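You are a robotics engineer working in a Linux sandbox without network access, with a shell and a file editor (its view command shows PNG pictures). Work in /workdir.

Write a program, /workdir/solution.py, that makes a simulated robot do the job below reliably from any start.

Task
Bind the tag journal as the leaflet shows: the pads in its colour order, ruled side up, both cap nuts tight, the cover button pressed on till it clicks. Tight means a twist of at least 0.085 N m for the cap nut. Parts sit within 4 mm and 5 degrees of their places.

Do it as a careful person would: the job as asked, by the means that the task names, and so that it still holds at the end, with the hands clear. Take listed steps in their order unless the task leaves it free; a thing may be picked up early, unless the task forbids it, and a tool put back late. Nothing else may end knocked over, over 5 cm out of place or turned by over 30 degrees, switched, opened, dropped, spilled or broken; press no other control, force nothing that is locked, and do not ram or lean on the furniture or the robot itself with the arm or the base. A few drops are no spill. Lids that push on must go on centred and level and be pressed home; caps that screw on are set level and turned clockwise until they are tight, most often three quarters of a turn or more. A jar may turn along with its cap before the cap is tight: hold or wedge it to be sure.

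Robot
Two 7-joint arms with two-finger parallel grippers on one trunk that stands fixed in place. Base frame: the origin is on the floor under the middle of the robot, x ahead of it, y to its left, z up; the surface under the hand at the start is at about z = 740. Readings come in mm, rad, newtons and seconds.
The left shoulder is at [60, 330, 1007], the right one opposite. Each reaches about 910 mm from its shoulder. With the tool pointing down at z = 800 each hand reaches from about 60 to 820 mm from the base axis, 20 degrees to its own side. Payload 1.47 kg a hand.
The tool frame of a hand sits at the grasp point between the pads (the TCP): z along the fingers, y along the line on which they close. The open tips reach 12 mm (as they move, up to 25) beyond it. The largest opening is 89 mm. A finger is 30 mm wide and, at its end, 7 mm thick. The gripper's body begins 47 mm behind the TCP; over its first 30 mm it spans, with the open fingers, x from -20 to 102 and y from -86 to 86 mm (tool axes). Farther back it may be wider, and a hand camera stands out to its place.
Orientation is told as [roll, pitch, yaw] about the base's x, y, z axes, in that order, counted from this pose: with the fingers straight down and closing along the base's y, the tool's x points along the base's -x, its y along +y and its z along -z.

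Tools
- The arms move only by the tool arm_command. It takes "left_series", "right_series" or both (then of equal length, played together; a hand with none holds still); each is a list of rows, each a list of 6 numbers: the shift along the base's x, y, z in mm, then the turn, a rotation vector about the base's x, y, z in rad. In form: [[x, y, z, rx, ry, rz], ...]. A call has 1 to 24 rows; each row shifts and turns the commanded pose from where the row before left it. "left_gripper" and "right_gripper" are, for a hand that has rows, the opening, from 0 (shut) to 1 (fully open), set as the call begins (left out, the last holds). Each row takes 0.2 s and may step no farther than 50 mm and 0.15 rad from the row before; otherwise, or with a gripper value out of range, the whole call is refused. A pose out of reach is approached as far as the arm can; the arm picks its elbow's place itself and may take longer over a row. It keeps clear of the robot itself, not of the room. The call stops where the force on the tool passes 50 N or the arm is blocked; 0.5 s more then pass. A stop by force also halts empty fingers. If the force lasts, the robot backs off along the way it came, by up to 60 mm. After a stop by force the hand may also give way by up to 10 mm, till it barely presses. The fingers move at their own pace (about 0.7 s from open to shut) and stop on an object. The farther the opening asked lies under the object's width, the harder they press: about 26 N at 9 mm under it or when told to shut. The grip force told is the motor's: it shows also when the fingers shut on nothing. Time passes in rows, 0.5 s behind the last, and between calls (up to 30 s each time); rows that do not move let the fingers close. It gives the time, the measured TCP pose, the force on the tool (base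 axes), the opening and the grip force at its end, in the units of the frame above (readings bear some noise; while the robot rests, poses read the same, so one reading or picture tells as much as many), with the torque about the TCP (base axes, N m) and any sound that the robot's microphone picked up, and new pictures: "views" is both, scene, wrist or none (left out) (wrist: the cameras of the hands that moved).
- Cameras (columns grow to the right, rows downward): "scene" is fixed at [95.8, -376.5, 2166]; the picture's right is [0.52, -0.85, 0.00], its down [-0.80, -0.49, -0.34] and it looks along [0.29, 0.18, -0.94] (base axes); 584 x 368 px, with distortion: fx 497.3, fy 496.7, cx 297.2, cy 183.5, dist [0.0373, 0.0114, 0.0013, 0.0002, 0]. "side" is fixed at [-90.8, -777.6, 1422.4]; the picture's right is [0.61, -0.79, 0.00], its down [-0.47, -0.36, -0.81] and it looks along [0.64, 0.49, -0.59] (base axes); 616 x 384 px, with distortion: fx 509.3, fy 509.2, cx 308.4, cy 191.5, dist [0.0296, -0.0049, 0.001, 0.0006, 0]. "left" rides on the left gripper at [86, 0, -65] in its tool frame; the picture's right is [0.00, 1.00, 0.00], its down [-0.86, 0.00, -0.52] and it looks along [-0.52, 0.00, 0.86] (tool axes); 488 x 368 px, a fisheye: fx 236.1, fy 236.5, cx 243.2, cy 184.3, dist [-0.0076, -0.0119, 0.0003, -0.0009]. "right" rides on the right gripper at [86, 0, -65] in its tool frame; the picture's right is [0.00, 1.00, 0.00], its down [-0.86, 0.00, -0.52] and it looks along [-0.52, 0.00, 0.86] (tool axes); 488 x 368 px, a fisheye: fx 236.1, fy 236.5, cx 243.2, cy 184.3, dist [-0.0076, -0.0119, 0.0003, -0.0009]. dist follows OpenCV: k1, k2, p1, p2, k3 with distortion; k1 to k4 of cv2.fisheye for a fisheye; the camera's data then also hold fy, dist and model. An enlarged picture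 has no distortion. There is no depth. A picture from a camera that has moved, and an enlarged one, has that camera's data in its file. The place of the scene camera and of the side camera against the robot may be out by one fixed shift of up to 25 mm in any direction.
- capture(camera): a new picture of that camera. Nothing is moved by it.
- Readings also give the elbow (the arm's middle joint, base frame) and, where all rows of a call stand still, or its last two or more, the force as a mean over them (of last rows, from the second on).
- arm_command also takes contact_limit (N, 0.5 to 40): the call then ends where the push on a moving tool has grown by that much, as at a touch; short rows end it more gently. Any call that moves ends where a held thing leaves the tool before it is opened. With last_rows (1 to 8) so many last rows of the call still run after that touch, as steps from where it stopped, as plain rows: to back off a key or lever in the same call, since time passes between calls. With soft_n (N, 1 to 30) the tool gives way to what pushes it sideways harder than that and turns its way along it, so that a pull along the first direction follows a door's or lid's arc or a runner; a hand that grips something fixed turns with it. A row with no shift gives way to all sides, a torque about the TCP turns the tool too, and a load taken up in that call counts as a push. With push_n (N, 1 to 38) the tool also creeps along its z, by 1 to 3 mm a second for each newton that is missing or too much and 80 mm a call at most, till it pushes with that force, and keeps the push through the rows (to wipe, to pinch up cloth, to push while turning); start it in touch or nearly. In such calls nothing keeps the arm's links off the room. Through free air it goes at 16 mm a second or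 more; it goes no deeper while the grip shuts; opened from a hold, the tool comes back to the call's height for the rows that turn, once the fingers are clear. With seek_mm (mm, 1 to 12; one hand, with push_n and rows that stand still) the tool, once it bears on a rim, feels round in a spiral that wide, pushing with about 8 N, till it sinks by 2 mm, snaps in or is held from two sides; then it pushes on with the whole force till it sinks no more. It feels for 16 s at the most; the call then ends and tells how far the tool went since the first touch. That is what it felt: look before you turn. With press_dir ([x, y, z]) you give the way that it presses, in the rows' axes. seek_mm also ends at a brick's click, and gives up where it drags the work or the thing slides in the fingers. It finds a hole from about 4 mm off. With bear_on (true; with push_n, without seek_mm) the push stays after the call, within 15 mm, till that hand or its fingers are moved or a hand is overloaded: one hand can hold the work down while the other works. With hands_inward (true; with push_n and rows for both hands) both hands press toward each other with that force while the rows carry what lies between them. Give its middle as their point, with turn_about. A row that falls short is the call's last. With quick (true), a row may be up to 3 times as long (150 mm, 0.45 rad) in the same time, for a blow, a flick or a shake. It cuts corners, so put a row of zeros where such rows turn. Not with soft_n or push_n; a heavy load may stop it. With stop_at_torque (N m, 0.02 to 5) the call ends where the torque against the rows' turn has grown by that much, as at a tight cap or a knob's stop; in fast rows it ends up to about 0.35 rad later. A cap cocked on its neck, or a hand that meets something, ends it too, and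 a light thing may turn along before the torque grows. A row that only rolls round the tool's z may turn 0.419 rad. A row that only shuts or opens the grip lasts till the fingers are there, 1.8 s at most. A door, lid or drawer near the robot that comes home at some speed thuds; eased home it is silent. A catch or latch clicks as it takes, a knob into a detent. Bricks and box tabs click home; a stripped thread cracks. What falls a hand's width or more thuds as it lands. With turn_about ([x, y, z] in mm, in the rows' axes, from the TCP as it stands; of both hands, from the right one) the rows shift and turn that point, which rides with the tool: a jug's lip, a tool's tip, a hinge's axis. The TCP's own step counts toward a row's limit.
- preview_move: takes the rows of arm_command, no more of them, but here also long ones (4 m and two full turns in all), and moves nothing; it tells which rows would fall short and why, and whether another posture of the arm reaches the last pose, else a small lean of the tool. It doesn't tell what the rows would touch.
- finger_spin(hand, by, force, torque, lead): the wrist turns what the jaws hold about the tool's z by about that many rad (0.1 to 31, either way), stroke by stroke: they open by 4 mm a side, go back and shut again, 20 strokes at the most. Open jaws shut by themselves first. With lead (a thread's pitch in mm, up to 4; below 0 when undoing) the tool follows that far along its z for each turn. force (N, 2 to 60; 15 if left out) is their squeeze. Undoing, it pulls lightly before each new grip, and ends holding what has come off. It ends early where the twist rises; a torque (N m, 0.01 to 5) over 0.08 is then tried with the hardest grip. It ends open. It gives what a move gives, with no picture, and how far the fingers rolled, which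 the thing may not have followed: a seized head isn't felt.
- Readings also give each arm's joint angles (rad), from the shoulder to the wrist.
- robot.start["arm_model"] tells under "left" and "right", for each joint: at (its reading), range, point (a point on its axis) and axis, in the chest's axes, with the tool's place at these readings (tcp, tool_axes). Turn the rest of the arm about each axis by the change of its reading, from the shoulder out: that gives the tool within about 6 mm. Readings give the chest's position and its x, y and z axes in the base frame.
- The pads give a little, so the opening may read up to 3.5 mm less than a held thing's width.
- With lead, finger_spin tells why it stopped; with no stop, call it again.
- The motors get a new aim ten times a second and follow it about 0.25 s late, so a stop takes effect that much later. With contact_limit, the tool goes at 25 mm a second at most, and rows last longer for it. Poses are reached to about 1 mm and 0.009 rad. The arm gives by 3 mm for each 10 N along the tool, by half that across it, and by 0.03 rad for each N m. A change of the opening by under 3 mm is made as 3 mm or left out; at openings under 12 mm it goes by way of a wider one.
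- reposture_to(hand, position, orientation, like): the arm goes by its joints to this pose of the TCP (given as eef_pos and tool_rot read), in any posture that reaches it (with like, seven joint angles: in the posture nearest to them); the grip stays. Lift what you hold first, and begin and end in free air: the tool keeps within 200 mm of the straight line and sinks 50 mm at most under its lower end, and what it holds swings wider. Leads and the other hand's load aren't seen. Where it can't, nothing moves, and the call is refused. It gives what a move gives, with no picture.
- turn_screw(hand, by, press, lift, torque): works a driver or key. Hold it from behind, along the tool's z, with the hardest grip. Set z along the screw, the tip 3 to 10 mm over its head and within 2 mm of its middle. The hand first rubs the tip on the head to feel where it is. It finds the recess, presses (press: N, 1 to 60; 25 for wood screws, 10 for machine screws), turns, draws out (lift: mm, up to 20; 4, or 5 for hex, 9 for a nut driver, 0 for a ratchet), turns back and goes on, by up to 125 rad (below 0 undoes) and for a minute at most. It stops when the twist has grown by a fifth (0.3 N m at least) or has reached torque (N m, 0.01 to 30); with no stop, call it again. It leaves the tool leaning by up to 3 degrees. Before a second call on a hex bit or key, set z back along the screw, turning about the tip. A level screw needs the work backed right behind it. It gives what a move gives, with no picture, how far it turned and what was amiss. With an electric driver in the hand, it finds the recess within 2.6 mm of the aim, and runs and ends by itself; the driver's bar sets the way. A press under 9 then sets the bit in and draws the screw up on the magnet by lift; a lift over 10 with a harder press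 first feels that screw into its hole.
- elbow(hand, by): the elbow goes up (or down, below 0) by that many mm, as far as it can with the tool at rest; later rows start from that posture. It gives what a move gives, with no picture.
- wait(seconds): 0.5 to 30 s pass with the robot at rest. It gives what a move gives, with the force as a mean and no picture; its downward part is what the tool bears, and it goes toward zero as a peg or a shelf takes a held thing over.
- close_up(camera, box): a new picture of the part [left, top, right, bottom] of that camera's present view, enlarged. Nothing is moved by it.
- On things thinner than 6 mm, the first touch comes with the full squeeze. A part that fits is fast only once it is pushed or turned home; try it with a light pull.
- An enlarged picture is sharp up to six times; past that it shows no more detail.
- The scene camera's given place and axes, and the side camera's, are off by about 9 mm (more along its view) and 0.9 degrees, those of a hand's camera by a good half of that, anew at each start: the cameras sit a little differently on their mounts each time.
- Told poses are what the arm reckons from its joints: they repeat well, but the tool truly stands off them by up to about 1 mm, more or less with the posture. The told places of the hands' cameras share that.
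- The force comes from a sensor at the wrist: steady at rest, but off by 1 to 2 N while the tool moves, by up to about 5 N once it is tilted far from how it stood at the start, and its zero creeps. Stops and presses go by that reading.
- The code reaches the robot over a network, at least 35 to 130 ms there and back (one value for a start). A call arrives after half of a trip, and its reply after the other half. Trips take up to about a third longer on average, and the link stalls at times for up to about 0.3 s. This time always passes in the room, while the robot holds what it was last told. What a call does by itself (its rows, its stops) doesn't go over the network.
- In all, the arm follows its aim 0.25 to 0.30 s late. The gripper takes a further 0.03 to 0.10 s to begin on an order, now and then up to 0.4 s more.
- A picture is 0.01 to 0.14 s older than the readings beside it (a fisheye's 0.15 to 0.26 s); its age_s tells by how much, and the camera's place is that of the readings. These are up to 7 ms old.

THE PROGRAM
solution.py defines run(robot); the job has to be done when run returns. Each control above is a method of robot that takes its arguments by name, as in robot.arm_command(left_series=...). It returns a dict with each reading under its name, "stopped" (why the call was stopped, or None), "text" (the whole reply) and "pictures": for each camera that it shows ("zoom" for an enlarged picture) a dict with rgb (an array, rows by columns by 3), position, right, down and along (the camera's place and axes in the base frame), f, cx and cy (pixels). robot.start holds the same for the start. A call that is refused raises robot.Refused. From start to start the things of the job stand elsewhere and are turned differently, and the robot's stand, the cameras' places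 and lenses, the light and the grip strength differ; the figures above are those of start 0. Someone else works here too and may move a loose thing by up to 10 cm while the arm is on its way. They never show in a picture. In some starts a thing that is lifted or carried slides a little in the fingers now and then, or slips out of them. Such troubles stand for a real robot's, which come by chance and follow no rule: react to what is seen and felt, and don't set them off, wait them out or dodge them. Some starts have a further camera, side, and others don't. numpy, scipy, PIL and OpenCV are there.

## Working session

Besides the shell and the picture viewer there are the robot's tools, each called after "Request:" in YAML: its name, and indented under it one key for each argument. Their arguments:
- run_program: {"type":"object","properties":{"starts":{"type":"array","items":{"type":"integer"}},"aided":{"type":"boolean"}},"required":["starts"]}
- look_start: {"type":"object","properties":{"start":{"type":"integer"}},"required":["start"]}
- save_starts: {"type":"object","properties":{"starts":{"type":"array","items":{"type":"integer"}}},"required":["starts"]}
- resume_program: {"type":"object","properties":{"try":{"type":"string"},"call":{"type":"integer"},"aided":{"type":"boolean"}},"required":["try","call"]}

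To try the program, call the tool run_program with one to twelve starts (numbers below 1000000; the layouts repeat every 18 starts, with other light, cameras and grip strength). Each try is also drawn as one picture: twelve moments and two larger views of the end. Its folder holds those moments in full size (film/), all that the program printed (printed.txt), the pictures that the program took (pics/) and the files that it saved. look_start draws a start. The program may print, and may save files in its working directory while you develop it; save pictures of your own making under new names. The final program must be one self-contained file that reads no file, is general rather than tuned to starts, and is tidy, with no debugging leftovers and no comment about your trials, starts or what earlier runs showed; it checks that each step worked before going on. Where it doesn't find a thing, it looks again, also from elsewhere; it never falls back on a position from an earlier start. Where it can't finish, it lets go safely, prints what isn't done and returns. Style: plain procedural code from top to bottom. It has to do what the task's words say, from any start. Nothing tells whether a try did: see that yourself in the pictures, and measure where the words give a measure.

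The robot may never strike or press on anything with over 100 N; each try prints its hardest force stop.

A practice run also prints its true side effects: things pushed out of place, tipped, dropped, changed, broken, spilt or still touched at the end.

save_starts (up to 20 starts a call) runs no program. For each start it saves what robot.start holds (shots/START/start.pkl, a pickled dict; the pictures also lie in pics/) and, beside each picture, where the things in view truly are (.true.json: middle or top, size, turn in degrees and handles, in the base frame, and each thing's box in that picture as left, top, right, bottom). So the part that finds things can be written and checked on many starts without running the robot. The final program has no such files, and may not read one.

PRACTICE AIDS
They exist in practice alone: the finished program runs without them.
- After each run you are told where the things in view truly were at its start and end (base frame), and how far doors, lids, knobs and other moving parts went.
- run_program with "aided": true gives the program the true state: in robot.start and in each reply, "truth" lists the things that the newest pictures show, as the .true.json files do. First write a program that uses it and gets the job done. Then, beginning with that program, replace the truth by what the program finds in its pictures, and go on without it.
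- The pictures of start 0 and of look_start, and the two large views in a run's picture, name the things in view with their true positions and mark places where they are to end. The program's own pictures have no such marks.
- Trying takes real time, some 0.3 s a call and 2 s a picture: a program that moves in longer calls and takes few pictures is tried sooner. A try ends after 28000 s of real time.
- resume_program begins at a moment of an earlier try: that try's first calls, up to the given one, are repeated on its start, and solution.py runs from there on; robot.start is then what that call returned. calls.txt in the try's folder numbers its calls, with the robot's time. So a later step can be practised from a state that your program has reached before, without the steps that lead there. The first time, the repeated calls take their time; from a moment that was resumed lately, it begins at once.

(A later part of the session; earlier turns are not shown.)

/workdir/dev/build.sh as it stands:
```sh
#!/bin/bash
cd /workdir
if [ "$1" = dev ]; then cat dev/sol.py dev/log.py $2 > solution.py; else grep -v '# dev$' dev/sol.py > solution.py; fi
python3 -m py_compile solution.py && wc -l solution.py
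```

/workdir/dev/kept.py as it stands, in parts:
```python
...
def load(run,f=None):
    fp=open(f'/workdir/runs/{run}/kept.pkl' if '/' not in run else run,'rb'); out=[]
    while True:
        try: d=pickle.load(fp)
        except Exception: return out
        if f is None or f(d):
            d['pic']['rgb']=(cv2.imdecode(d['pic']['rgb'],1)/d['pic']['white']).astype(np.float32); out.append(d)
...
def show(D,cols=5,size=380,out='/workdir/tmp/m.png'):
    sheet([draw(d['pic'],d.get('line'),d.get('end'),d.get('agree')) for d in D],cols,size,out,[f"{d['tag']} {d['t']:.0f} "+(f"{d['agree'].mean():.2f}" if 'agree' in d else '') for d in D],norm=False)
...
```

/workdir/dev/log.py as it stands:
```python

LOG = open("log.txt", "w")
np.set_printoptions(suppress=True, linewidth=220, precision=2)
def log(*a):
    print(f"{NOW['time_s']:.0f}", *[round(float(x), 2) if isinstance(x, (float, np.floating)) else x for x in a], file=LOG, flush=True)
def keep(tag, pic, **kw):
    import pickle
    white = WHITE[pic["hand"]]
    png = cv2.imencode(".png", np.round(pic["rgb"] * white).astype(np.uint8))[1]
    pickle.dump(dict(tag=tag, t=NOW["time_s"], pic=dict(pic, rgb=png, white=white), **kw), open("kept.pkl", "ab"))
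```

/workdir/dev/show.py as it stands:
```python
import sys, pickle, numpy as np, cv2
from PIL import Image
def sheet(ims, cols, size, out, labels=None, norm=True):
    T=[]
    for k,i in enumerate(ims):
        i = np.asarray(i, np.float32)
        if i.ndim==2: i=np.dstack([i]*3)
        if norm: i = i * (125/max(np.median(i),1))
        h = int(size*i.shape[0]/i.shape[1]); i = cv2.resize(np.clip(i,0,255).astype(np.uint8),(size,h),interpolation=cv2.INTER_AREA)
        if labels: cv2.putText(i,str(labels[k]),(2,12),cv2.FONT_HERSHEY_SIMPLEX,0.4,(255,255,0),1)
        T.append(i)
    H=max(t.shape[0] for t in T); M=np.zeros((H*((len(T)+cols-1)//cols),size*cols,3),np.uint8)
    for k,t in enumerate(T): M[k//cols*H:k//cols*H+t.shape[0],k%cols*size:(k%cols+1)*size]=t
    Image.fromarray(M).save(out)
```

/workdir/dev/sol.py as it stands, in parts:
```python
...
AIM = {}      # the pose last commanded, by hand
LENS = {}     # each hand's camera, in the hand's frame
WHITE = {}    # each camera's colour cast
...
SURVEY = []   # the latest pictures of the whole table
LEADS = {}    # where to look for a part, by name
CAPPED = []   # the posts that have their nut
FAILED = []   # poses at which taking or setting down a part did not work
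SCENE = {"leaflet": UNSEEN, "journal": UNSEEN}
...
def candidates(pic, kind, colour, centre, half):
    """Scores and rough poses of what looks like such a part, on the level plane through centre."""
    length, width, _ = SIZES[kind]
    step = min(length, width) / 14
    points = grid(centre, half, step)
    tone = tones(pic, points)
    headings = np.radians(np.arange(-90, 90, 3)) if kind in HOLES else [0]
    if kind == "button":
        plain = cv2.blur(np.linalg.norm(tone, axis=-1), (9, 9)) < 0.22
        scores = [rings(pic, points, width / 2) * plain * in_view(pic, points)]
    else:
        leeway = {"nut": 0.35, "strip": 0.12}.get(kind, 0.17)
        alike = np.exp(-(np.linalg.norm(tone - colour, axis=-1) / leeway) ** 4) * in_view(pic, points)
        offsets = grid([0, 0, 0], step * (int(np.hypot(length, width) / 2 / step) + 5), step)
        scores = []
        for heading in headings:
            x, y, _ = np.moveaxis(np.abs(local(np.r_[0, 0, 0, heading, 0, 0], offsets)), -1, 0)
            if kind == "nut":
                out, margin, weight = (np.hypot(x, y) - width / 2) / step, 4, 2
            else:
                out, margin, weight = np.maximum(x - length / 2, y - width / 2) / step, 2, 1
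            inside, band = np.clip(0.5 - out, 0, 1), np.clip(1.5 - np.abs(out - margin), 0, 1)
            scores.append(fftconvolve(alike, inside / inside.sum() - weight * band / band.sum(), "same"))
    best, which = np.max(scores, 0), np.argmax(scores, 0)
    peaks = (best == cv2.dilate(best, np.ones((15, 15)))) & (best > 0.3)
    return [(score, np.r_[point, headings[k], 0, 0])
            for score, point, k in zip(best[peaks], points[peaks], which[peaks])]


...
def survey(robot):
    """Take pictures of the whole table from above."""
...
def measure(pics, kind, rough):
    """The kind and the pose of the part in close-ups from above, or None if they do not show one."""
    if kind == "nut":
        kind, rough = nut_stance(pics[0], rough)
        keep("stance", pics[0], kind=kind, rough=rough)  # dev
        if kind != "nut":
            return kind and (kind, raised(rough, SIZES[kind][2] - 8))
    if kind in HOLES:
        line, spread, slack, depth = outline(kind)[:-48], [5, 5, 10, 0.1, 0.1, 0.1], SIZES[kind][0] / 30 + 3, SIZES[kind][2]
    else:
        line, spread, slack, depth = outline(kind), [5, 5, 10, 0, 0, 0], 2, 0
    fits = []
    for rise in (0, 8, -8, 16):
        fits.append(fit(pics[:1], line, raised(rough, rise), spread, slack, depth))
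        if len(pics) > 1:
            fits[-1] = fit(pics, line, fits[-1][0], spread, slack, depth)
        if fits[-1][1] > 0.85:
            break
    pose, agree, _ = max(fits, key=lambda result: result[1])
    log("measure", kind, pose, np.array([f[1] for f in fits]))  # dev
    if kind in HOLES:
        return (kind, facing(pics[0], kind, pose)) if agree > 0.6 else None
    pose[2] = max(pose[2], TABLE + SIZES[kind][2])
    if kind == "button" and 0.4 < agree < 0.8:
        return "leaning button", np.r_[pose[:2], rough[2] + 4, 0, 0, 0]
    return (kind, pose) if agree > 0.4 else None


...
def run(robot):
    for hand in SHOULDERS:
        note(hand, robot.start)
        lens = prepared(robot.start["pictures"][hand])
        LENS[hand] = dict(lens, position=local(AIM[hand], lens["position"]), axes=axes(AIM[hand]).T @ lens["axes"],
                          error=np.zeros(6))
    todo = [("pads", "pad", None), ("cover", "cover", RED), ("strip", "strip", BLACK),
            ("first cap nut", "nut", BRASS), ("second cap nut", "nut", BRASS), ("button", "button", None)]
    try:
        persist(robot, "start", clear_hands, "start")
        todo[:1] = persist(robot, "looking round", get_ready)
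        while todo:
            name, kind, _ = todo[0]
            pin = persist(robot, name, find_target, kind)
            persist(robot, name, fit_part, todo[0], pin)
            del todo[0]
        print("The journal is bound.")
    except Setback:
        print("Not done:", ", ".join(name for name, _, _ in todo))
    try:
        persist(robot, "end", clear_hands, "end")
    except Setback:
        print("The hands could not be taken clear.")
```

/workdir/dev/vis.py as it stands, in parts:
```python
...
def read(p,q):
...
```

View /workdir/tmp/m.png

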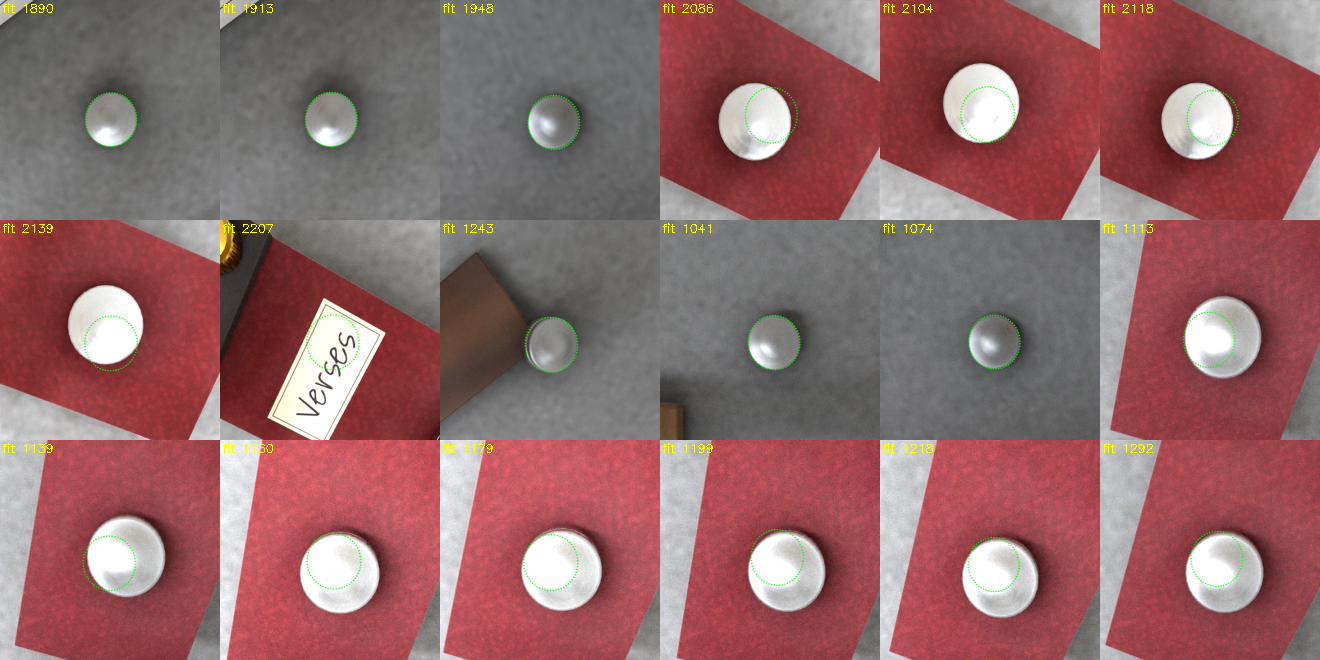

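```bash
cd /workdir && python3 - <<'E'
s=open('dev/sol.py').read()
def sub(a,new):
    global s
    assert s.count(a)==1,(a,s.count(a)); s=s.replace(a,new)
sub('''    if kind == "button" and 0.4 < agree < 0.8:
        return "leaning button", np.r_[pose[:2], rough[2] + 4, 0, 0, 0]
    return (kind, pose) if agree > 0.4 else None
''','''    if kind == "button" and agree < 0.85:
        return ("leaning button", np.r_[pose[:2], rough[2] + 4, 0, 0, 0]) if agree > 0.6 else None
    return (kind, pose) if agree > 0.4 else None
''')
sub('''        plain = cv2.blur(np.linalg.norm(tone, axis=-1), (9, 9)) < 0.22
''','''        plain = cv2.blur(np.linalg.norm(tone - tone.mean(-1, keepdims=True).clip(0), axis=-1), (9, 9)) < 0.2
''')
sub('''            name, kind, _ = todo[0]
''','''            name, kind, _ = todo[0]
            checkpoint(todo)  # dev
''')
open('dev/sol.py','w').write(s)
E
cat >> dev/log.py <<'E'
_saved = [None]
def checkpoint(todo):
    import pickle
    if _saved[0] is not SURVEY[0]:
        _saved[0] = SURVEY[0]
        pickle.dump([dict(p, rgb=p["rgb"].astype(np.float16)) for p in SURVEY], open("survey.pkl", "wb"))
    lens = {h: dict(l, rgb=np.zeros(l["rgb"].shape, np.uint8)[..., :1]) for h, l in LENS.items()}
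    pickle.dump(dict(t=NOW["time_s"], todo=todo, AIM=AIM, LENS=lens, WHITE=WHITE, LEADS=LEADS, CAPPED=CAPPED, FAILED=FAILED, SCENE=SCENE,
                     NOW={k: v for k, v in NOW.items() if k != "pictures"}), open("state.pkl", "ab"))
    log("PART", todo[0][0])
def restore(robot, run, name):
    import pickle
    f = open(f"/workdir/runs/{run}/state.pkl", "rb")
    while True:
        d = pickle.load(f)
        if d["todo"][0][0] == name: break
    for k in ("AIM", "LENS", "WHITE", "LEADS", "SCENE", "NOW"): globals()[k].update(d[k])
    CAPPED[:] = d["CAPPED"]; FAILED[:] = d["FAILED"]
    SURVEY[:] = [dict(p, rgb=p["rgb"].astype(np.float32)) for p in pickle.load(open(f"/workdir/runs/{run}/survey.pkl", "rb"))]
    return d["todo"]
E
cat > dev/sum.sh <<'E'
#!/bin/bash
# usage: dev/sum.sh RUN  -> log without go/park lines
grep -v "  go\|  park" /workdir/runs/$1/log.txt | sed -E "s/'chest (axes|position).*\]\]', //; s/ +/ /g; s/array//g" | cut -c1-${2:-170}
E
cat > dev/at.sh <<'E'
#!/bin/bash
# usage: dev/at.sh RUN "part name" -> call number at that checkpoint
t=$(grep "PART $2" /workdir/runs/$1/log.txt | head -1 | cut -d' ' -f1)
awk -v t=$t '$2>t-1.2 && $2<t+1.2' /workdir/runs/$1/calls.txt
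E
chmod +x dev/*.sh; dev/build.sh dev
```

```text
1065 solution.py
```

Request:
run_program:
  starts: [0,1,2,4,5,6]

```text
start 0: the program ran to its end; ended at 1178 s after 572 calls; force stops 0; side effects: none; picture: runs/020_start0/film.png
truly, at the start (base frame, mm): paper pad middle [437.0, 167.0, 757.0], turned -89.0 degrees; paper pad middle [467.0, -392.0, 757.0], turned -92.0 degrees; paper pad middle [449.0, -9.0, 757.0], turned -86.0 degrees; paper pad middle [434.0, 255.0, 757.0], turned -89.0 degrees; paper pad middle [460.0, -567.0, 757.0], turned -92.0 degrees; paper pad middle [472.0, -304.0, 757.0], turned -91.0 degrees; paper pad middle [441.0, 79.0, 757.0], turned -89.0 degrees; cover board middle [463.0, -480.0, 758.0], turned -92.0 degrees; binding strip middle [753.0, 178.0, 756.0], turned -126.0 degrees; cap nut middle [676.0, -216.0, 747.0], turned -22.0 degrees; cap nut middle [710.0, -657.0, 747.0], turned 145.0 degrees; cover button middle [747.0, -202.0, 746.0], turned -111.0 degrees; paper rest middle [438.0, 123.0, 747.0], turned -88.0 degrees; back board middle [565.0, -150.0, 783.0], turned -90.0 degrees; fittings board middle [732.0, 149.0, 747.0], turned -126.0 degrees; paper rest middle [462.0, -435.0, 747.0], turned -92.0 degrees
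truly, at the end (base frame, mm): paper pad middle [565.0, -150.0, 759.0], turned -90.0 degrees; paper pad middle [566.0, -149.0, 765.0], turned -91.0 degrees; paper pad middle [565.0, -149.0, 771.0], turned -90.0 degrees; paper pad middle [565.0, -149.0, 777.0], turned -90.0 degrees; paper pad middle [565.0, -150.0, 783.0], turned -91.0 degrees; paper pad middle [566.0, -147.0, 789.0], turned -92.0 degrees; paper pad middle [566.0, -149.0, 795.0], turned -90.0 degrees; cover board middle [566.0, -149.0, 802.0], turned -90.0 degrees; binding strip middle [627.0, -149.0, 804.0], turned -90.0 degrees; cap nut middle [627.0, -168.0, 814.0], turned -42.0 degrees; cap nut middle [627.0, -132.0, 814.0], turned -113.0 degrees; cover button middle [531.0, -150.0, 808.0], turned -162.0 degrees; paper rest middle [462.0, -435.0, 747.0], turned -92.0 degrees; fittings board middle [697.0, -450.0, 743.0], turned -90.0 degrees
pad 6: its holes do not go over the posts
pad 6: stopped in row 8 (right hand): the held thing left the tool
pad 6: stopped in row 5 (right hand): the held thing left the tool
cover: stopped in row 9 (right hand): the held thing left the tool
The journal is bound.

start 1: the program ran to its end; ended at 889 s after 377 calls; force stops 0; side effects: none; picture: runs/020_start1/film.png
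truly, at the start (base frame, mm): paper pad middle [486.0, 195.0, 757.0], turned -74.0 degrees; paper pad middle [577.0, -328.0, 757.0], turned -87.0 degrees; paper pad middle [543.0, 29.0, 757.0], turned -71.0 degrees; paper pad middle [460.0, 279.0, 757.0], turned -74.0 degrees; paper pad middle [585.0, -503.0, 757.0], turned -87.0 degrees; paper pad middle [575.0, -240.0, 757.0], turned -86.0 degrees; paper pad middle [513.0, 111.0, 757.0], turned -74.0 degrees; cover board middle [580.0, -416.0, 758.0], turned -87.0 degrees; binding strip middle [715.0, 280.0, 756.0], turned -86.0 degrees; cap nut middle [677.0, -13.0, 747.0], turned 15.0 degrees; cap nut middle [388.0, -411.0, 747.0], turned 78.0 degrees; cover button middle [682.0, -187.0, 746.0], turned 13.0 degrees; paper rest middle [498.0, 153.0, 747.0], turned -73.0 degrees; back board middle [565.0, -100.0, 783.0], turned -90.0 degrees; fittings board middle [717.0, 245.0, 747.0], turned -86.0 degrees; paper rest middle [575.0, -372.0, 747.0], turned -87.0 degrees
truly, at the end (base frame, mm): paper pad middle [566.0, -100.0, 759.0], turned -90.0 degrees; paper pad middle [566.0, -100.0, 765.0], turned -90.0 degrees; paper pad middle [566.0, -100.0, 771.0], turned -90.0 degrees; paper pad middle [566.0, -100.0, 777.0], turned -89.0 degrees; paper pad middle [566.0, -99.0, 783.0], turned -90.0 degrees; paper pad middle [567.0, -100.0, 789.0], turned -90.0 degrees; paper pad middle [567.0, -100.0, 795.0], turned -90.0 degrees; cover board middle [566.0, -100.0, 802.0], turned -90.0 degrees; binding strip middle [628.0, -100.0, 804.0], turned 90.0 degrees; cap nut middle [627.0, -82.0, 814.0], turned -23.0 degrees; cap nut middle [628.0, -118.0, 814.0], turned 81.0 degrees; cover button middle [531.0,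 -100.0, 808.0], turned 14.0 degrees; paper rest middle [575.0, -372.0, 747.0], turned -87.0 degrees; fittings board middle [697.0, -400.0, 743.0], turned -90.0 degrees
pad 4: stopped in row 5 (left hand): the held thing left the tool
The journal is bound.

start 2: the program ran to its end; ended at 287 s after 169 calls; force stops 0; side effects: none; picture: runs/020_start2/film.png
truly, at the start (base frame, mm): paper pad middle [521.0, 2.0, 757.0], turned -83.0 degrees; paper pad middle [516.0, -517.0, 757.0], turned -75.0 degrees; paper pad middle [551.0, -172.0, 757.0], turned -80.0 degrees; paper pad middle [508.0, 89.0, 757.0], turned -83.0 degrees; paper pad middle [563.0, -687.0, 757.0], turned -75.0 degrees; paper pad middle [495.0, -432.0, 757.0], turned -73.0 degrees; paper pad middle [534.0, -85.0, 757.0], turned -83.0 degrees; cover board middle [539.0, -602.0, 758.0], turned -75.0 degrees; binding strip middle [667.0, 38.0, 756.0], turned -75.0 degrees; cap nut middle [759.0, -255.0, 747.0], turned -98.0 degrees; cap nut middle [807.0, -626.0, 747.0], turned -116.0 degrees; cover button middle [713.0, -418.0, 746.0], turned 145.0 degrees; back board middle [615.0, -300.0, 783.0], turned -90.0 degrees; paper rest middle [526.0, -42.0, 747.0], turned -81.0 degrees; paper rest middle [525.0, -560.0, 747.0], turned -75.0 degrees; fittings board middle [676.0, 4.0, 747.0], turned -75.0 degrees
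truly, at the end (base frame, mm): paper pad middle [616.0, -299.0, 759.0], turned -90.0 degrees; paper pad middle [532.0, -483.0, 757.0], turned -73.0 degrees; paper pad middle [551.0, -172.0, 757.0], turned -80.0 degrees; paper pad middle [508.0, 89.0, 757.0], turned -83.0 degrees; paper pad middle [563.0, -687.0, 757.0], turned -75.0 degrees; paper pad middle [509.0, -431.0, 757.0], turned -73.0 degrees; paper pad middle [534.0, -85.0, 757.0], turned -83.0 degrees; cover board middle [539.0, -602.0, 758.0], turned -75.0 degrees; binding strip middle [667.0, 38.0, 756.0], turned -75.0 degrees; cap nut middle [759.0, -255.0, 747.0], turned -98.0 degrees; cap nut middle [807.0, -626.0, 747.0], turned -116.0 degrees; cover button middle [713.0, -418.0, 746.0], turned 145.0 degrees; paper rest middle [525.0, -560.0, 747.0], turned -75.0 degrees; upright middle [610.0, 823.0, 840.0], turned -90.0 degrees; back board middle [615.0, -300.0, 783.0], turned -90.0 degrees
pad 2: stopped in row 4 (right hand): the held thing left the tool
pad 2: the fingers did not close on it
pad 2: the fingers did not close on it
pad 2: the fingers did not close on it
pad 2: the fingers did not close on it
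pad 2: the fingers did not close on it
pad 2: the fingers did not close on it
pad 2: the fingers did not close on it
pad 2: the fingers did not close on it
Not done: pad 2, pad 3, pad 4, pad 5, pad 6, pad 7, cover, strip, first cap nut, second cap nut, button

start 4: the program ran to its end; ended at 900 s after 398 calls; force stops 0; side effects: none; picture: runs/020_start4/film.png
truly, at the start (base frame, mm): paper pad middle [434.0, 86.0, 757.0], turned -91.0 degrees; paper pad middle [531.0, -419.0, 757.0], turned -89.0 degrees; paper pad middle [438.0, -90.0, 757.0], turned -89.0 degrees; paper pad middle [434.0, 174.0, 757.0], turned -91.0 degrees; paper pad middle [533.0, -595.0, 757.0], turned -89.0 degrees; paper pad middle [532.0, -331.0, 757.0], turned -88.0 degrees; paper pad middle [434.0, -2.0, 757.0], turned -91.0 degrees; cover board middle [531.0, -507.0, 758.0], turned -89.0 degrees; binding strip middle [598.0, 190.0, 756.0], turned -75.0 degrees; cap nut middle [726.0, -51.0, 747.0], turned -33.0 degrees; cap nut middle [681.0, -376.0, 747.0], turned 147.0 degrees; cover button middle [768.0, -533.0, 746.0], turned -59.0 degrees; back board middle [565.0, -200.0, 783.0], turned -90.0 degrees; paper rest middle [432.0, 42.0, 747.0], turned -90.0 degrees; fittings board middle [608.0, 156.0, 747.0], turned -75.0 degrees; paper rest middle [528.0, -463.0, 747.0], turned -89.0 degrees
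truly, at the end (base frame, mm): paper pad middle [566.0, -200.0, 759.0], turned -91.0 degrees; paper pad middle [566.0, -199.0, 765.0], turned -91.0 degrees; paper pad middle [567.0, -200.0, 771.0], turned -91.0 degrees; paper pad middle [566.0, -200.0, 777.0], turned -91.0 degrees; paper pad middle [566.0, -199.0, 783.0], turned -91.0 degrees; paper pad middle [567.0, -200.0, 789.0], turned -90.0 degrees; paper pad middle [566.0, -200.0, 795.0], turned -91.0 degrees; cover board middle [566.0, -200.0, 802.0], turned -91.0 degrees; binding strip middle [628.0, -200.0, 804.0], turned -91.0 degrees; cap nut middle [628.0, -182.0, 814.0], turned -69.0 degrees; cap nut middle [627.0, -218.0, 814.0], turned 138.0 degrees; cover button middle [531.0, -199.0, 808.0], turned 20.0 degrees; paper rest middle [528.0, -463.0, 747.0], turned -89.0 degrees; fittings board middle [697.0, -500.0, 743.0], turned -90.0 degrees
first cap nut: the fingers did not close on it
The journal is bound.

start 5: the program ran to its end; ended at 637 s after 389 calls; force stops 0; side effects: none; picture: runs/020_start5/film.png
truly, at the start (base frame, mm): paper pad middle [470.0, 62.0, 757.0], turned -74.0 degrees; paper pad middle [612.0, -496.0, 757.0], turned -102.0 degrees; paper pad middle [525.0, -106.0, 757.0], turned -72.0 degrees; paper pad middle [445.0, 146.0, 757.0], turned -74.0 degrees; paper pad middle [574.0, -668.0, 757.0], turned -102.0 degrees; paper pad middle [633.0, -411.0, 757.0], turned -101.0 degrees; paper pad middle [496.0, -23.0, 757.0], turned -74.0 degrees; cover board middle [593.0, -582.0, 758.0], turned -102.0 degrees; binding strip middle [699.0, 100.0, 756.0], turned -68.0 degrees; cap nut middle [803.0, -51.0, 747.0], turned -53.0 degrees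; cap nut middle [765.0, -445.0, 747.0], turned -149.0 degrees; cover button middle [760.0, -272.0, 746.0], turned 49.0 degrees; paper rest middle [481.0, 19.0, 747.0], turned -73.0 degrees; back board middle [615.0, -250.0, 783.0], turned -90.0 degrees; fittings board middle [712.0, 68.0, 747.0], turned -68.0 degrees
truly, at the end (base frame, mm): paper pad middle [616.0, -251.0, 759.0], turned -90.0 degrees; paper pad middle [616.0, -251.0, 765.0], turned -90.0 degrees; paper pad middle [616.0, -251.0, 771.0], turned -90.0 degrees; paper pad middle [617.0, -251.0, 777.0], turned -90.0 degrees; paper pad middle [617.0, -251.0, 783.0], turned -90.0 degrees; paper pad middle [617.0, -251.0, 789.0], turned -90.0 degrees; paper pad middle [617.0, -251.0, 795.0], turned -90.0 degrees; cover board middle [615.0, -250.0, 802.0], turned -90.0 degrees; binding strip middle [677.0, -251.0, 804.0], turned -90.0 degrees; cap nut middle [864.0, -5.0, 747.0], turned -53.0 degrees; cap nut middle [765.0, -445.0, 747.0], turned -149.0 degrees; cover button middle [760.0, -272.0, 746.0], turned 49.0 degrees; paper rest middle [599.0, -538.0, 747.0], turned -102.0 degrees
cover: stopped in row 10 (right hand): the held thing left the tool
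first cap nut: the fingers did not close on it
first cap nut: it is out of reach
first cap nut: it is out of reach
first cap nut: it is out of reach
first cap nut: it is out of reach
first cap nut: it is out of reach
first cap nut: it is out of reach
first cap nut: it is out of reach
first cap nut: it is out of reach
Not done: first cap nut, second cap nut, button

start 6: the program ran to its end; ended at 1081 s after 453 calls; force stops 0; side effects: none; picture: runs/020_start6/film.png
truly, at the start (base frame, mm): paper pad middle [518.0, 132.0, 757.0], turned -66.0 degrees; paper pad middle [510.0, -423.0, 757.0], turned -82.0 degrees; paper pad middle [596.0, -26.0, 757.0], turned -64.0 degrees; paper pad middle [481.0, 212.0, 757.0], turned -66.0 degrees; paper pad middle [534.0, -597.0, 757.0], turned -82.0 degrees; paper pad middle [500.0, -336.0, 757.0], turned -81.0 degrees; paper pad middle [555.0, 52.0, 757.0], turned -66.0 degrees; cover board middle [521.0, -510.0, 758.0], turned -82.0 degrees; binding strip middle [734.0, 80.0, 756.0], turned -64.0 degrees; cap nut middle [733.0, -263.0, 747.0], turned 43.0 degrees; cover button middle [792.0, -244.0, 746.0], turned -138.0 degrees; back board middle [615.0, -200.0, 783.0], turned -90.0 degrees; paper rest middle [535.0, 92.0, 747.0], turned -65.0 degrees; fittings board middle [749.0, 48.0, 747.0], turned -64.0 degrees; paper rest middle [512.0, -467.0, 747.0], turned -82.0 degrees
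truly, at the end (base frame, mm): paper pad middle [617.0, -200.0, 759.0], turned -89.0 degrees; paper pad middle [616.0, -200.0, 765.0], turned -90.0 degrees; paper pad middle [616.0, -200.0, 771.0], turned -90.0 degrees; paper pad middle [616.0, -200.0, 777.0], turned -90.0 degrees; paper pad middle [616.0, -200.0, 783.0], turned -90.0 degrees; paper pad middle [617.0, -200.0, 789.0], turned -90.0 degrees; paper pad middle [616.0, -199.0, 795.0], turned -91.0 degrees; cover board middle [616.0, -200.0, 802.0], turned -90.0 degrees; binding strip middle [677.0, -200.0, 804.0], turned -90.0 degrees; cap nut middle [678.0, -217.0, 814.0], turned -128.0 degrees; cover button middle [581.0, -199.0, 808.0], turned -75.0 degrees; paper rest middle [512.0, -467.0, 747.0], turned -82.0 degrees
second cap nut: the fingers did not close on it
second cap nut: stopped in row 5 (right hand): the held thing left the tool
The journal is bound.
```

```bash
cd /workdir; dev/sum.sh 020_start2 150 | awk '/PART pad 2/{f=1} f' | grep -v "pin \|facing" | head -40; echo; dev/sum.sh 020_start5 | awk '/PART first/{f=1} f' | head -22; grep -h "leaflet" runs/020_start5/log.txt; echo; dev/sum.sh 020_start0 150 | awk '/PART pad 6/{f=1} f' | grep -v "pin \|facing" | head -34
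```

```text
146 PART pad 2
150 journal [ 678.4 -299. 762. 0.01 0. 0. ] 36.03
155 inspect pad 2 [ 519.25 -515.8 756. ] [([ 519.25, -515.8 , 756. , 0.26])]
155 measure pad [ 517.5 -516.86 758.79 0.27 -0.01 0.02] [0.98]
155 grasp pad 2 0.07 right [ 521.04 -516.16 774.95 0.27 -0.01 0.02] True
161 pick pad right [ 521.04 -516.16 774.95 0.27 -0.01 0.02] -0.85 56.0
163 SETBACK pad 2 stopped in row 4 (right hand): the held thing left the tool
170 inspect pad 2 [ 552.7 -448.8 756. ] [([ 528.7 , -488.8 , 756. , 0.26])]
173 inspect pad 2 [ 528.7 -488.8 756. ] [([ 528.7 , -488.8 , 756. , 0.26])]
173 measure pad [ 528.65 -489.09 759.04 0.25 -0.01 0.01] [1.]
173 grasp pad 2 0.06 right [ 532.28 -488.41 775.17 0.25 -0.01 0.01] True
179 pick pad right [ 532.28 -488.41 775.17 0.25 -0.01 0.01] 3.63 48.0
182 SETBACK pad 2 the fingers did not close on it
188 inspect pad 2 [ 528.65 -489.09 756. ] [([ 528.65, -489.09, 756. , 0.26])]
188 measure pad [ 528.55 -488.11 759.01 0.27 -0.01 0.01] [0.92]
188 grasp pad 2 2.06 right [ 551.82 -481.8 775.01 0.27 -0.01 0.01] False
194 pick pad right [ 551.82 -481.8 775.01 0.27 -0.01 0.01] 3.69 48.0
196 SETBACK pad 2 the fingers did not close on it
202 inspect pad 2 [ 528.55 -488.11 756. ] [([ 528.55, -488.11, 756. , 0.26])]
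202 measure pad [ 529.54 -487.77 758.87 0.27 -0.01 0.02] [0.9]
202 grasp pad 2 2.06 right [ 506.71 -494.45 775.37 0.27 -0.01 0.02] False
209 pick pad right [ 506.71 -494.45 775.37 0.27 -0.01 0.02] 3.33 47.6
211 SETBACK pad 2 the fingers did not close on it
217 inspect pad 2 [ 529.54 -487.77 756. ] [([ 529.54, -487.77, 756. , 0.26])]
217 measure pad [ 529.8 -487.04 759.09 0.27 -0.01 0.01] [1.]
217 grasp pad 2 3.06 right [ 533.33 -486.27 775.24 0.27 -0.01 0.01] True
223 pick pad right [ 533.33 -486.27 775.24 0.27 -0.01 0.01] 3.76 47.6
225 SETBACK pad 2 the fingers did not close on it
231 inspect pad 2 [ 529.8 -487.04 756. ] [([ 529.8 , -487.04, 756. , 0.26])]
231 measure pad [ 530.81 -486.03 759.23 0.27 -0.02 0.01] [0.83 0.81 0.84 0.81]
231 grasp pad 2 3.56 right [ 525.46 -487.83 779.89 0.26 0.73 0.02] False
238 pick pad right [ 525.46 -487.83 779.89 0.26 0.73 0.02] 3.71 48.4
240 SETBACK pad 2 the fingers did not close on it
246 inspect pad 2 [ 530.81 -486.03 756. ] [([ 530.81, -482.03, 756. , 0.26])]
246 measure pad [ 530.74 -482.99 758.75 0.28 -0. 0.01] [0.99]
246 grasp pad 2 5.06 right [ 553.91 -476.54 774.86 0.28 -0. 0.01] False
253 pick pad right [ 553.91 -476.54 774.86 0.28 -0. 0.01] 3.84 47.6
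255 SETBACK pad 2 the fingers did not close on it
261 inspect pad 2 [ 530.74 -482.99 756. ] [([ 530.74, -482.99, 756. , 0.31])]
261 measure pad [ 530.79 -482.44 759.1 0.29 0.01 0.01] [0.96]

484 PART first cap nut
487 pin post [ 678.4 -232.62 813. ] 0.96 1.0
492 inspect first cap nut [803.59 -52.41 748. ] [([804.59, -50.41, 748. , 0. ])]
495 blob 146.42 7.06
495 stance 0.01 0.09
495 measure nut [804.69 -50.56 754.82 0. 0. 0. ] [0.67 0.66 0.68 0.66]
495 grasp first cap nut 2.91 right [803.12 -50.98 775.1 0.26 0.45 0. ] False
503 pick nut right [803.12 -50.98 775.1 0.26 0.45 0. ] -1.1 5.3
504 SETBACK first cap nut the fingers did not close on it
515 inspect first cap nut [804.69 -50.56 748. ] [([866.69, -3.56, 748. , 0. ])]
519 inspect first cap nut [866.69 -3.56 748. ] [([865.69, -3.56, 748. , 0. ])]
522 blob 149.02 7.11
522 stance 0.0 0.06
522 measure nut [865.09 -4.18 755.23 0. 0. 0. ] [0.61 0.62 0.62 0.62]
522 grasp first cap nut inf left [865.09 -4.18 771.5 -3.14 -0. 0. ] False
522 SETBACK first cap nut it is out of reach
535 inspect first cap nut [865.09 -4.18 748. ] [([865.09, -4.18, 748. , 0. ])]
538 blob 149.82 7.16
538 stance 0.0 0.08
538 measure nut [865.19 -4.18 755.63 0. 0. 0. ] [1.]
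538 grasp first cap nut inf left [865.19 -4.18 771.89 -3.14 -0. 0. ] False
538 SETBACK first cap nut it is out of reach
37 leaflet [ 850.48 -322.57  740.     -0.03    0.      0.  ] 0.24
111 leaflet [ 850.94 -305.08  740.     -0.03    0.      0.  ] 0.25

294 PART pad 6
298 journal [ 628.71 -148.56 786. -0. 0. 0. ] 35.9
302 inspect pad 6 [ 475.69 -304.07 756. ] [([ 471.69, -304.07, 756. , 0. ])]
302 measure pad [ 472.79 -303.24 759.19 -0.01 -0. -0. ] [1.]
302 grasp pad 6 0.01 right [ 476.33 -303.23 775.36 -0.01 -0. -0. ] True
309 pick pad right [ 476.33 -303.23 775.36 -0.01 -0. -0. ] -0.46 56.0
313 in hand pad [ -3.43 0.12 -16.19 0.01 0.01 0. ] [-0.08 -0.07 -0.37 0. 0.01 0. ] [0.77 0.97]
318 line up [-0.03 -0.33 33.66] [ 0. -0. -0.01]
319 lower 27.58 True
323 journal [ 628.16 -148.7 786. -0.02 0. 0. ] 36.16
326 in hand pad [ -9.77 0.1 -15.8 0. 0.01 0. ] [-6.34 -0.02 0.39 -0. -0.01 -0. ] [0.77 0.78 0.77 0.77 0.88]
327 line up [-0.11 -0.04 33.78] [ 0. -0. -0.]
328 lower 28.08 True
333 journal [ 628.21 -148.4 786. -0.02 0. 0. ] 36.31
335 in hand pad [ -9.83 -0.06 -15.65 0. 0.01 0.01] [-0.06 -0.17 0.15 -0. 0.01 0.01] [0.86]
340 line up [ 0.37 0.57 33.88] [-0. 0. 0.]
341 lower 28.38 True
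346 journal [ 627.76 -148.48 786. -0.02 0. 0. ] 36.02
348 in hand pad [ -9.66 0.11 -15.9 0.01 0.02 0.01] [ 0.17 0.17 -0.26 0. 0. 0. ] [0.86]
349 line up [-0.12 0.17 33.89] [0.01 0. 0. ]
350 lower 28.39 True
354 journal [ 628.29 -148.54 786. -0.03 0. 0. ] 35.93
357 in hand pad [ -9.83 0.23 -15.61 0. 0.02 0. ] [-0.17 0.12 0.29 -0. 0. -0.01] [0.85]
359 line up [-0.23 -0.13 33.93] [-0. -0. 0.]
360 lower 28.53 True
364 journal [ 628.09 -148.49 786. -0.03 0. 0. ] 36.04
366 in hand pad [ -9.84 -0.19 -15.51 0.01 0.02 0.01] [-0.01 -0.42 0.1 0. 0. 0. ] [0.81]
369 line up [ 0.06 -0.31 34. ] [ 0. 0. -0.]
370 lower 27.94 True
374 journal [ 628.23 -148.56 786. -0.03 0. 0. ] 36.21
374 SETBACK pad 6 its holes do not go over the posts
383 SETBACK pad 6 stopped in row 8 (right hand): the held thing left the tool
386 inspect pad 6 [ 472.79 -303.24 756. ] []
390 inspect pad 6 [ 475.69 -304.07 756. ] []
```

```bash
cd /workdir && python3 - <<'E'
import sys; sys.path.insert(0,'dev')
from kept import *
D=load('020_start2',lambda d:d['tag']=='fit' and d['t']>150 and d['depth'])
A=[D[0],D[1],D[2],D[-1]]+load('020_start5',lambda d:d['tag']=='wide')[-1:]+load('020_start6',lambda d:d['tag']=='fit' and d['spread'][0]==0.5)
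show(A,4,330)
E
dev/sum.sh 020_start6 150 | awk '/PART second/{f=1} f' | grep -v "pin \|facing\|12.00" | head -50
```

```text
720 PART second cap nut
735 inspect second cap nut [859.43 102.11 748. ] []
744 inspect second cap nut [ 732.81 -261.41 748. ] [([ 732.81, -262.41, 748. , 0. ]), ([ 662.81, -233.41, 748. , 0. ])]
748 blob 143.72 7.02
748 stance 0.01 0.03
748 measure nut [ 733.07 -262.32 753.02 0. 0. 0. ] [0.66 0.66 0.66 0.67]
748 grasp second cap nut 0.01 right [ 733.07 -262.32 769.29 -0. -0. 0. ] True
757 pick nut right [ 733.07 -262.32 769.29 -0. -0. 0. ] -0.29 4.9
759 SETBACK second cap nut the fingers did not close on it
768 inspect second cap nut [ 733.07 -262.32 748. ] [([ 657.07, -297.32, 748. , 0. ]), ([ 664.07, -234.32, 748. , 0. ])]
772 inspect second cap nut [ 657.07 -297.32 748. ] [([ 658.07, -296.32, 748. , 0. ])]
776 blob 145.08 7.05
776 stance 0.01 0.07
776 measure nut [ 657.89 -296.79 751.95 0. 0. 0. ] [1.]
776 grasp second cap nut 0.11 right [ 657.89 -296.79 769.27 -1.05 -0. 0. ] True
787 pick nut right [ 657.89 -296.79 769.27 -1.05 -0. 0. ] 0.23 13.7
788 SETBACK second cap nut stopped in row 5 (right hand): the held thing left the tool
796 inspect second cap nut [ 664.8 -264.5 748. ] [([ 658.8, -297.5, 748. , 0. ]), ([ 558.8, -234.5, 748. , 0. ])]
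800 inspect second cap nut [ 658.8 -297.5 748. ] [([ 658.8, -297.5, 748. , 0. ])]
804 blob 178.88 8.61
804 stance 0.18 -0.02
804 ends 126 180
804 grasp second cap nut 1.16 right [ 658.72 -307.1 766.27 -1.56 -0. 0. ] False
814 pick lying nut right [ 658.72 -307.1 766.27 -1.56 -0. 0. ] -0.37 14.0
825 aside right [ 420. -200. 764.83 1.4 1.1 0. ] 2.27
839 inspect second cap nut [ 422.11 -187.85 748. ] [([ 420.11, -190.85, 748. , 0. ])]
842 blob 140.02 6.88
842 stance 0.01 -0.16
842 measure nut [ 420.76 -190.94 752.93 0. 0. 0. ] [0.92]
842 grasp second cap nut 0.01 right [ 420.76 -190.94 769.27 0.26 -0. 0. ] True
849 pick nut right [ 420.76 -190.94 769.27 0.26 -0. 0. ] 0.23 14.0
853 in hand nut [ -0.33 -1.09 -17.26 -0. 0. 0. ] [-0.16 -0.97 -0.86 -0. 0. 0. ] [0.93]
854 line up [ 0.11 -0.1 8.74] [ 0. -0. 0.]
856 lower -0.56 True
1018 seated nut [ 0.1 -0.23 -1.11 0. 0. 0. ] 1.0 [0.12]
1018 PART button
1026 inspect button [ 791.43 -243.69 748. ] [([ 791.29, -242.26, 748. , 0. ])]
1026 measure button [ 792.16 -243.88 747.09 0. 0. 0. ] [1.]
1026 grasp button 2.61 right [ 792.56 -243.88 770.56 -0. 0.3 0. ] False
1033 pick button right [ 792.56 -243.88 770.56 -0. 0.3 0. ] 0.14 21.6
1040 aside right [ 460. -240. 768.59 1.4 0.3 0. ] 3.31
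1052 inspect button [ 460.2 -240.28 748. ] [([ 460.05, -240.42, 748. , 0. ])]
1052 measure button [ 460.12 -240.92 746.24 0. 0. 0. ] [0.95]
1052 grasp button 0.0 right [ 460.12 -240.92 767.26 0.26 -0. 0. ] True
1060 pick button right [ 460.12 -240.92 767.26 0.26 -0. 0. ] -0.26 22.0
1069 line up [ 0.1 -0.22 8.8 ] [-0.01 0. 0. ]
1070 lower -1.3 True
1072 push {'push_n': 13} [ 582.1 -199.2 826.8 -0. 0. -0. ] ['chest position: [-0.3, -0.0, 1007.0]', 'chest axes: [[1.0, 0.0, 0.0004], [0.0, 1.0, -0.00
```

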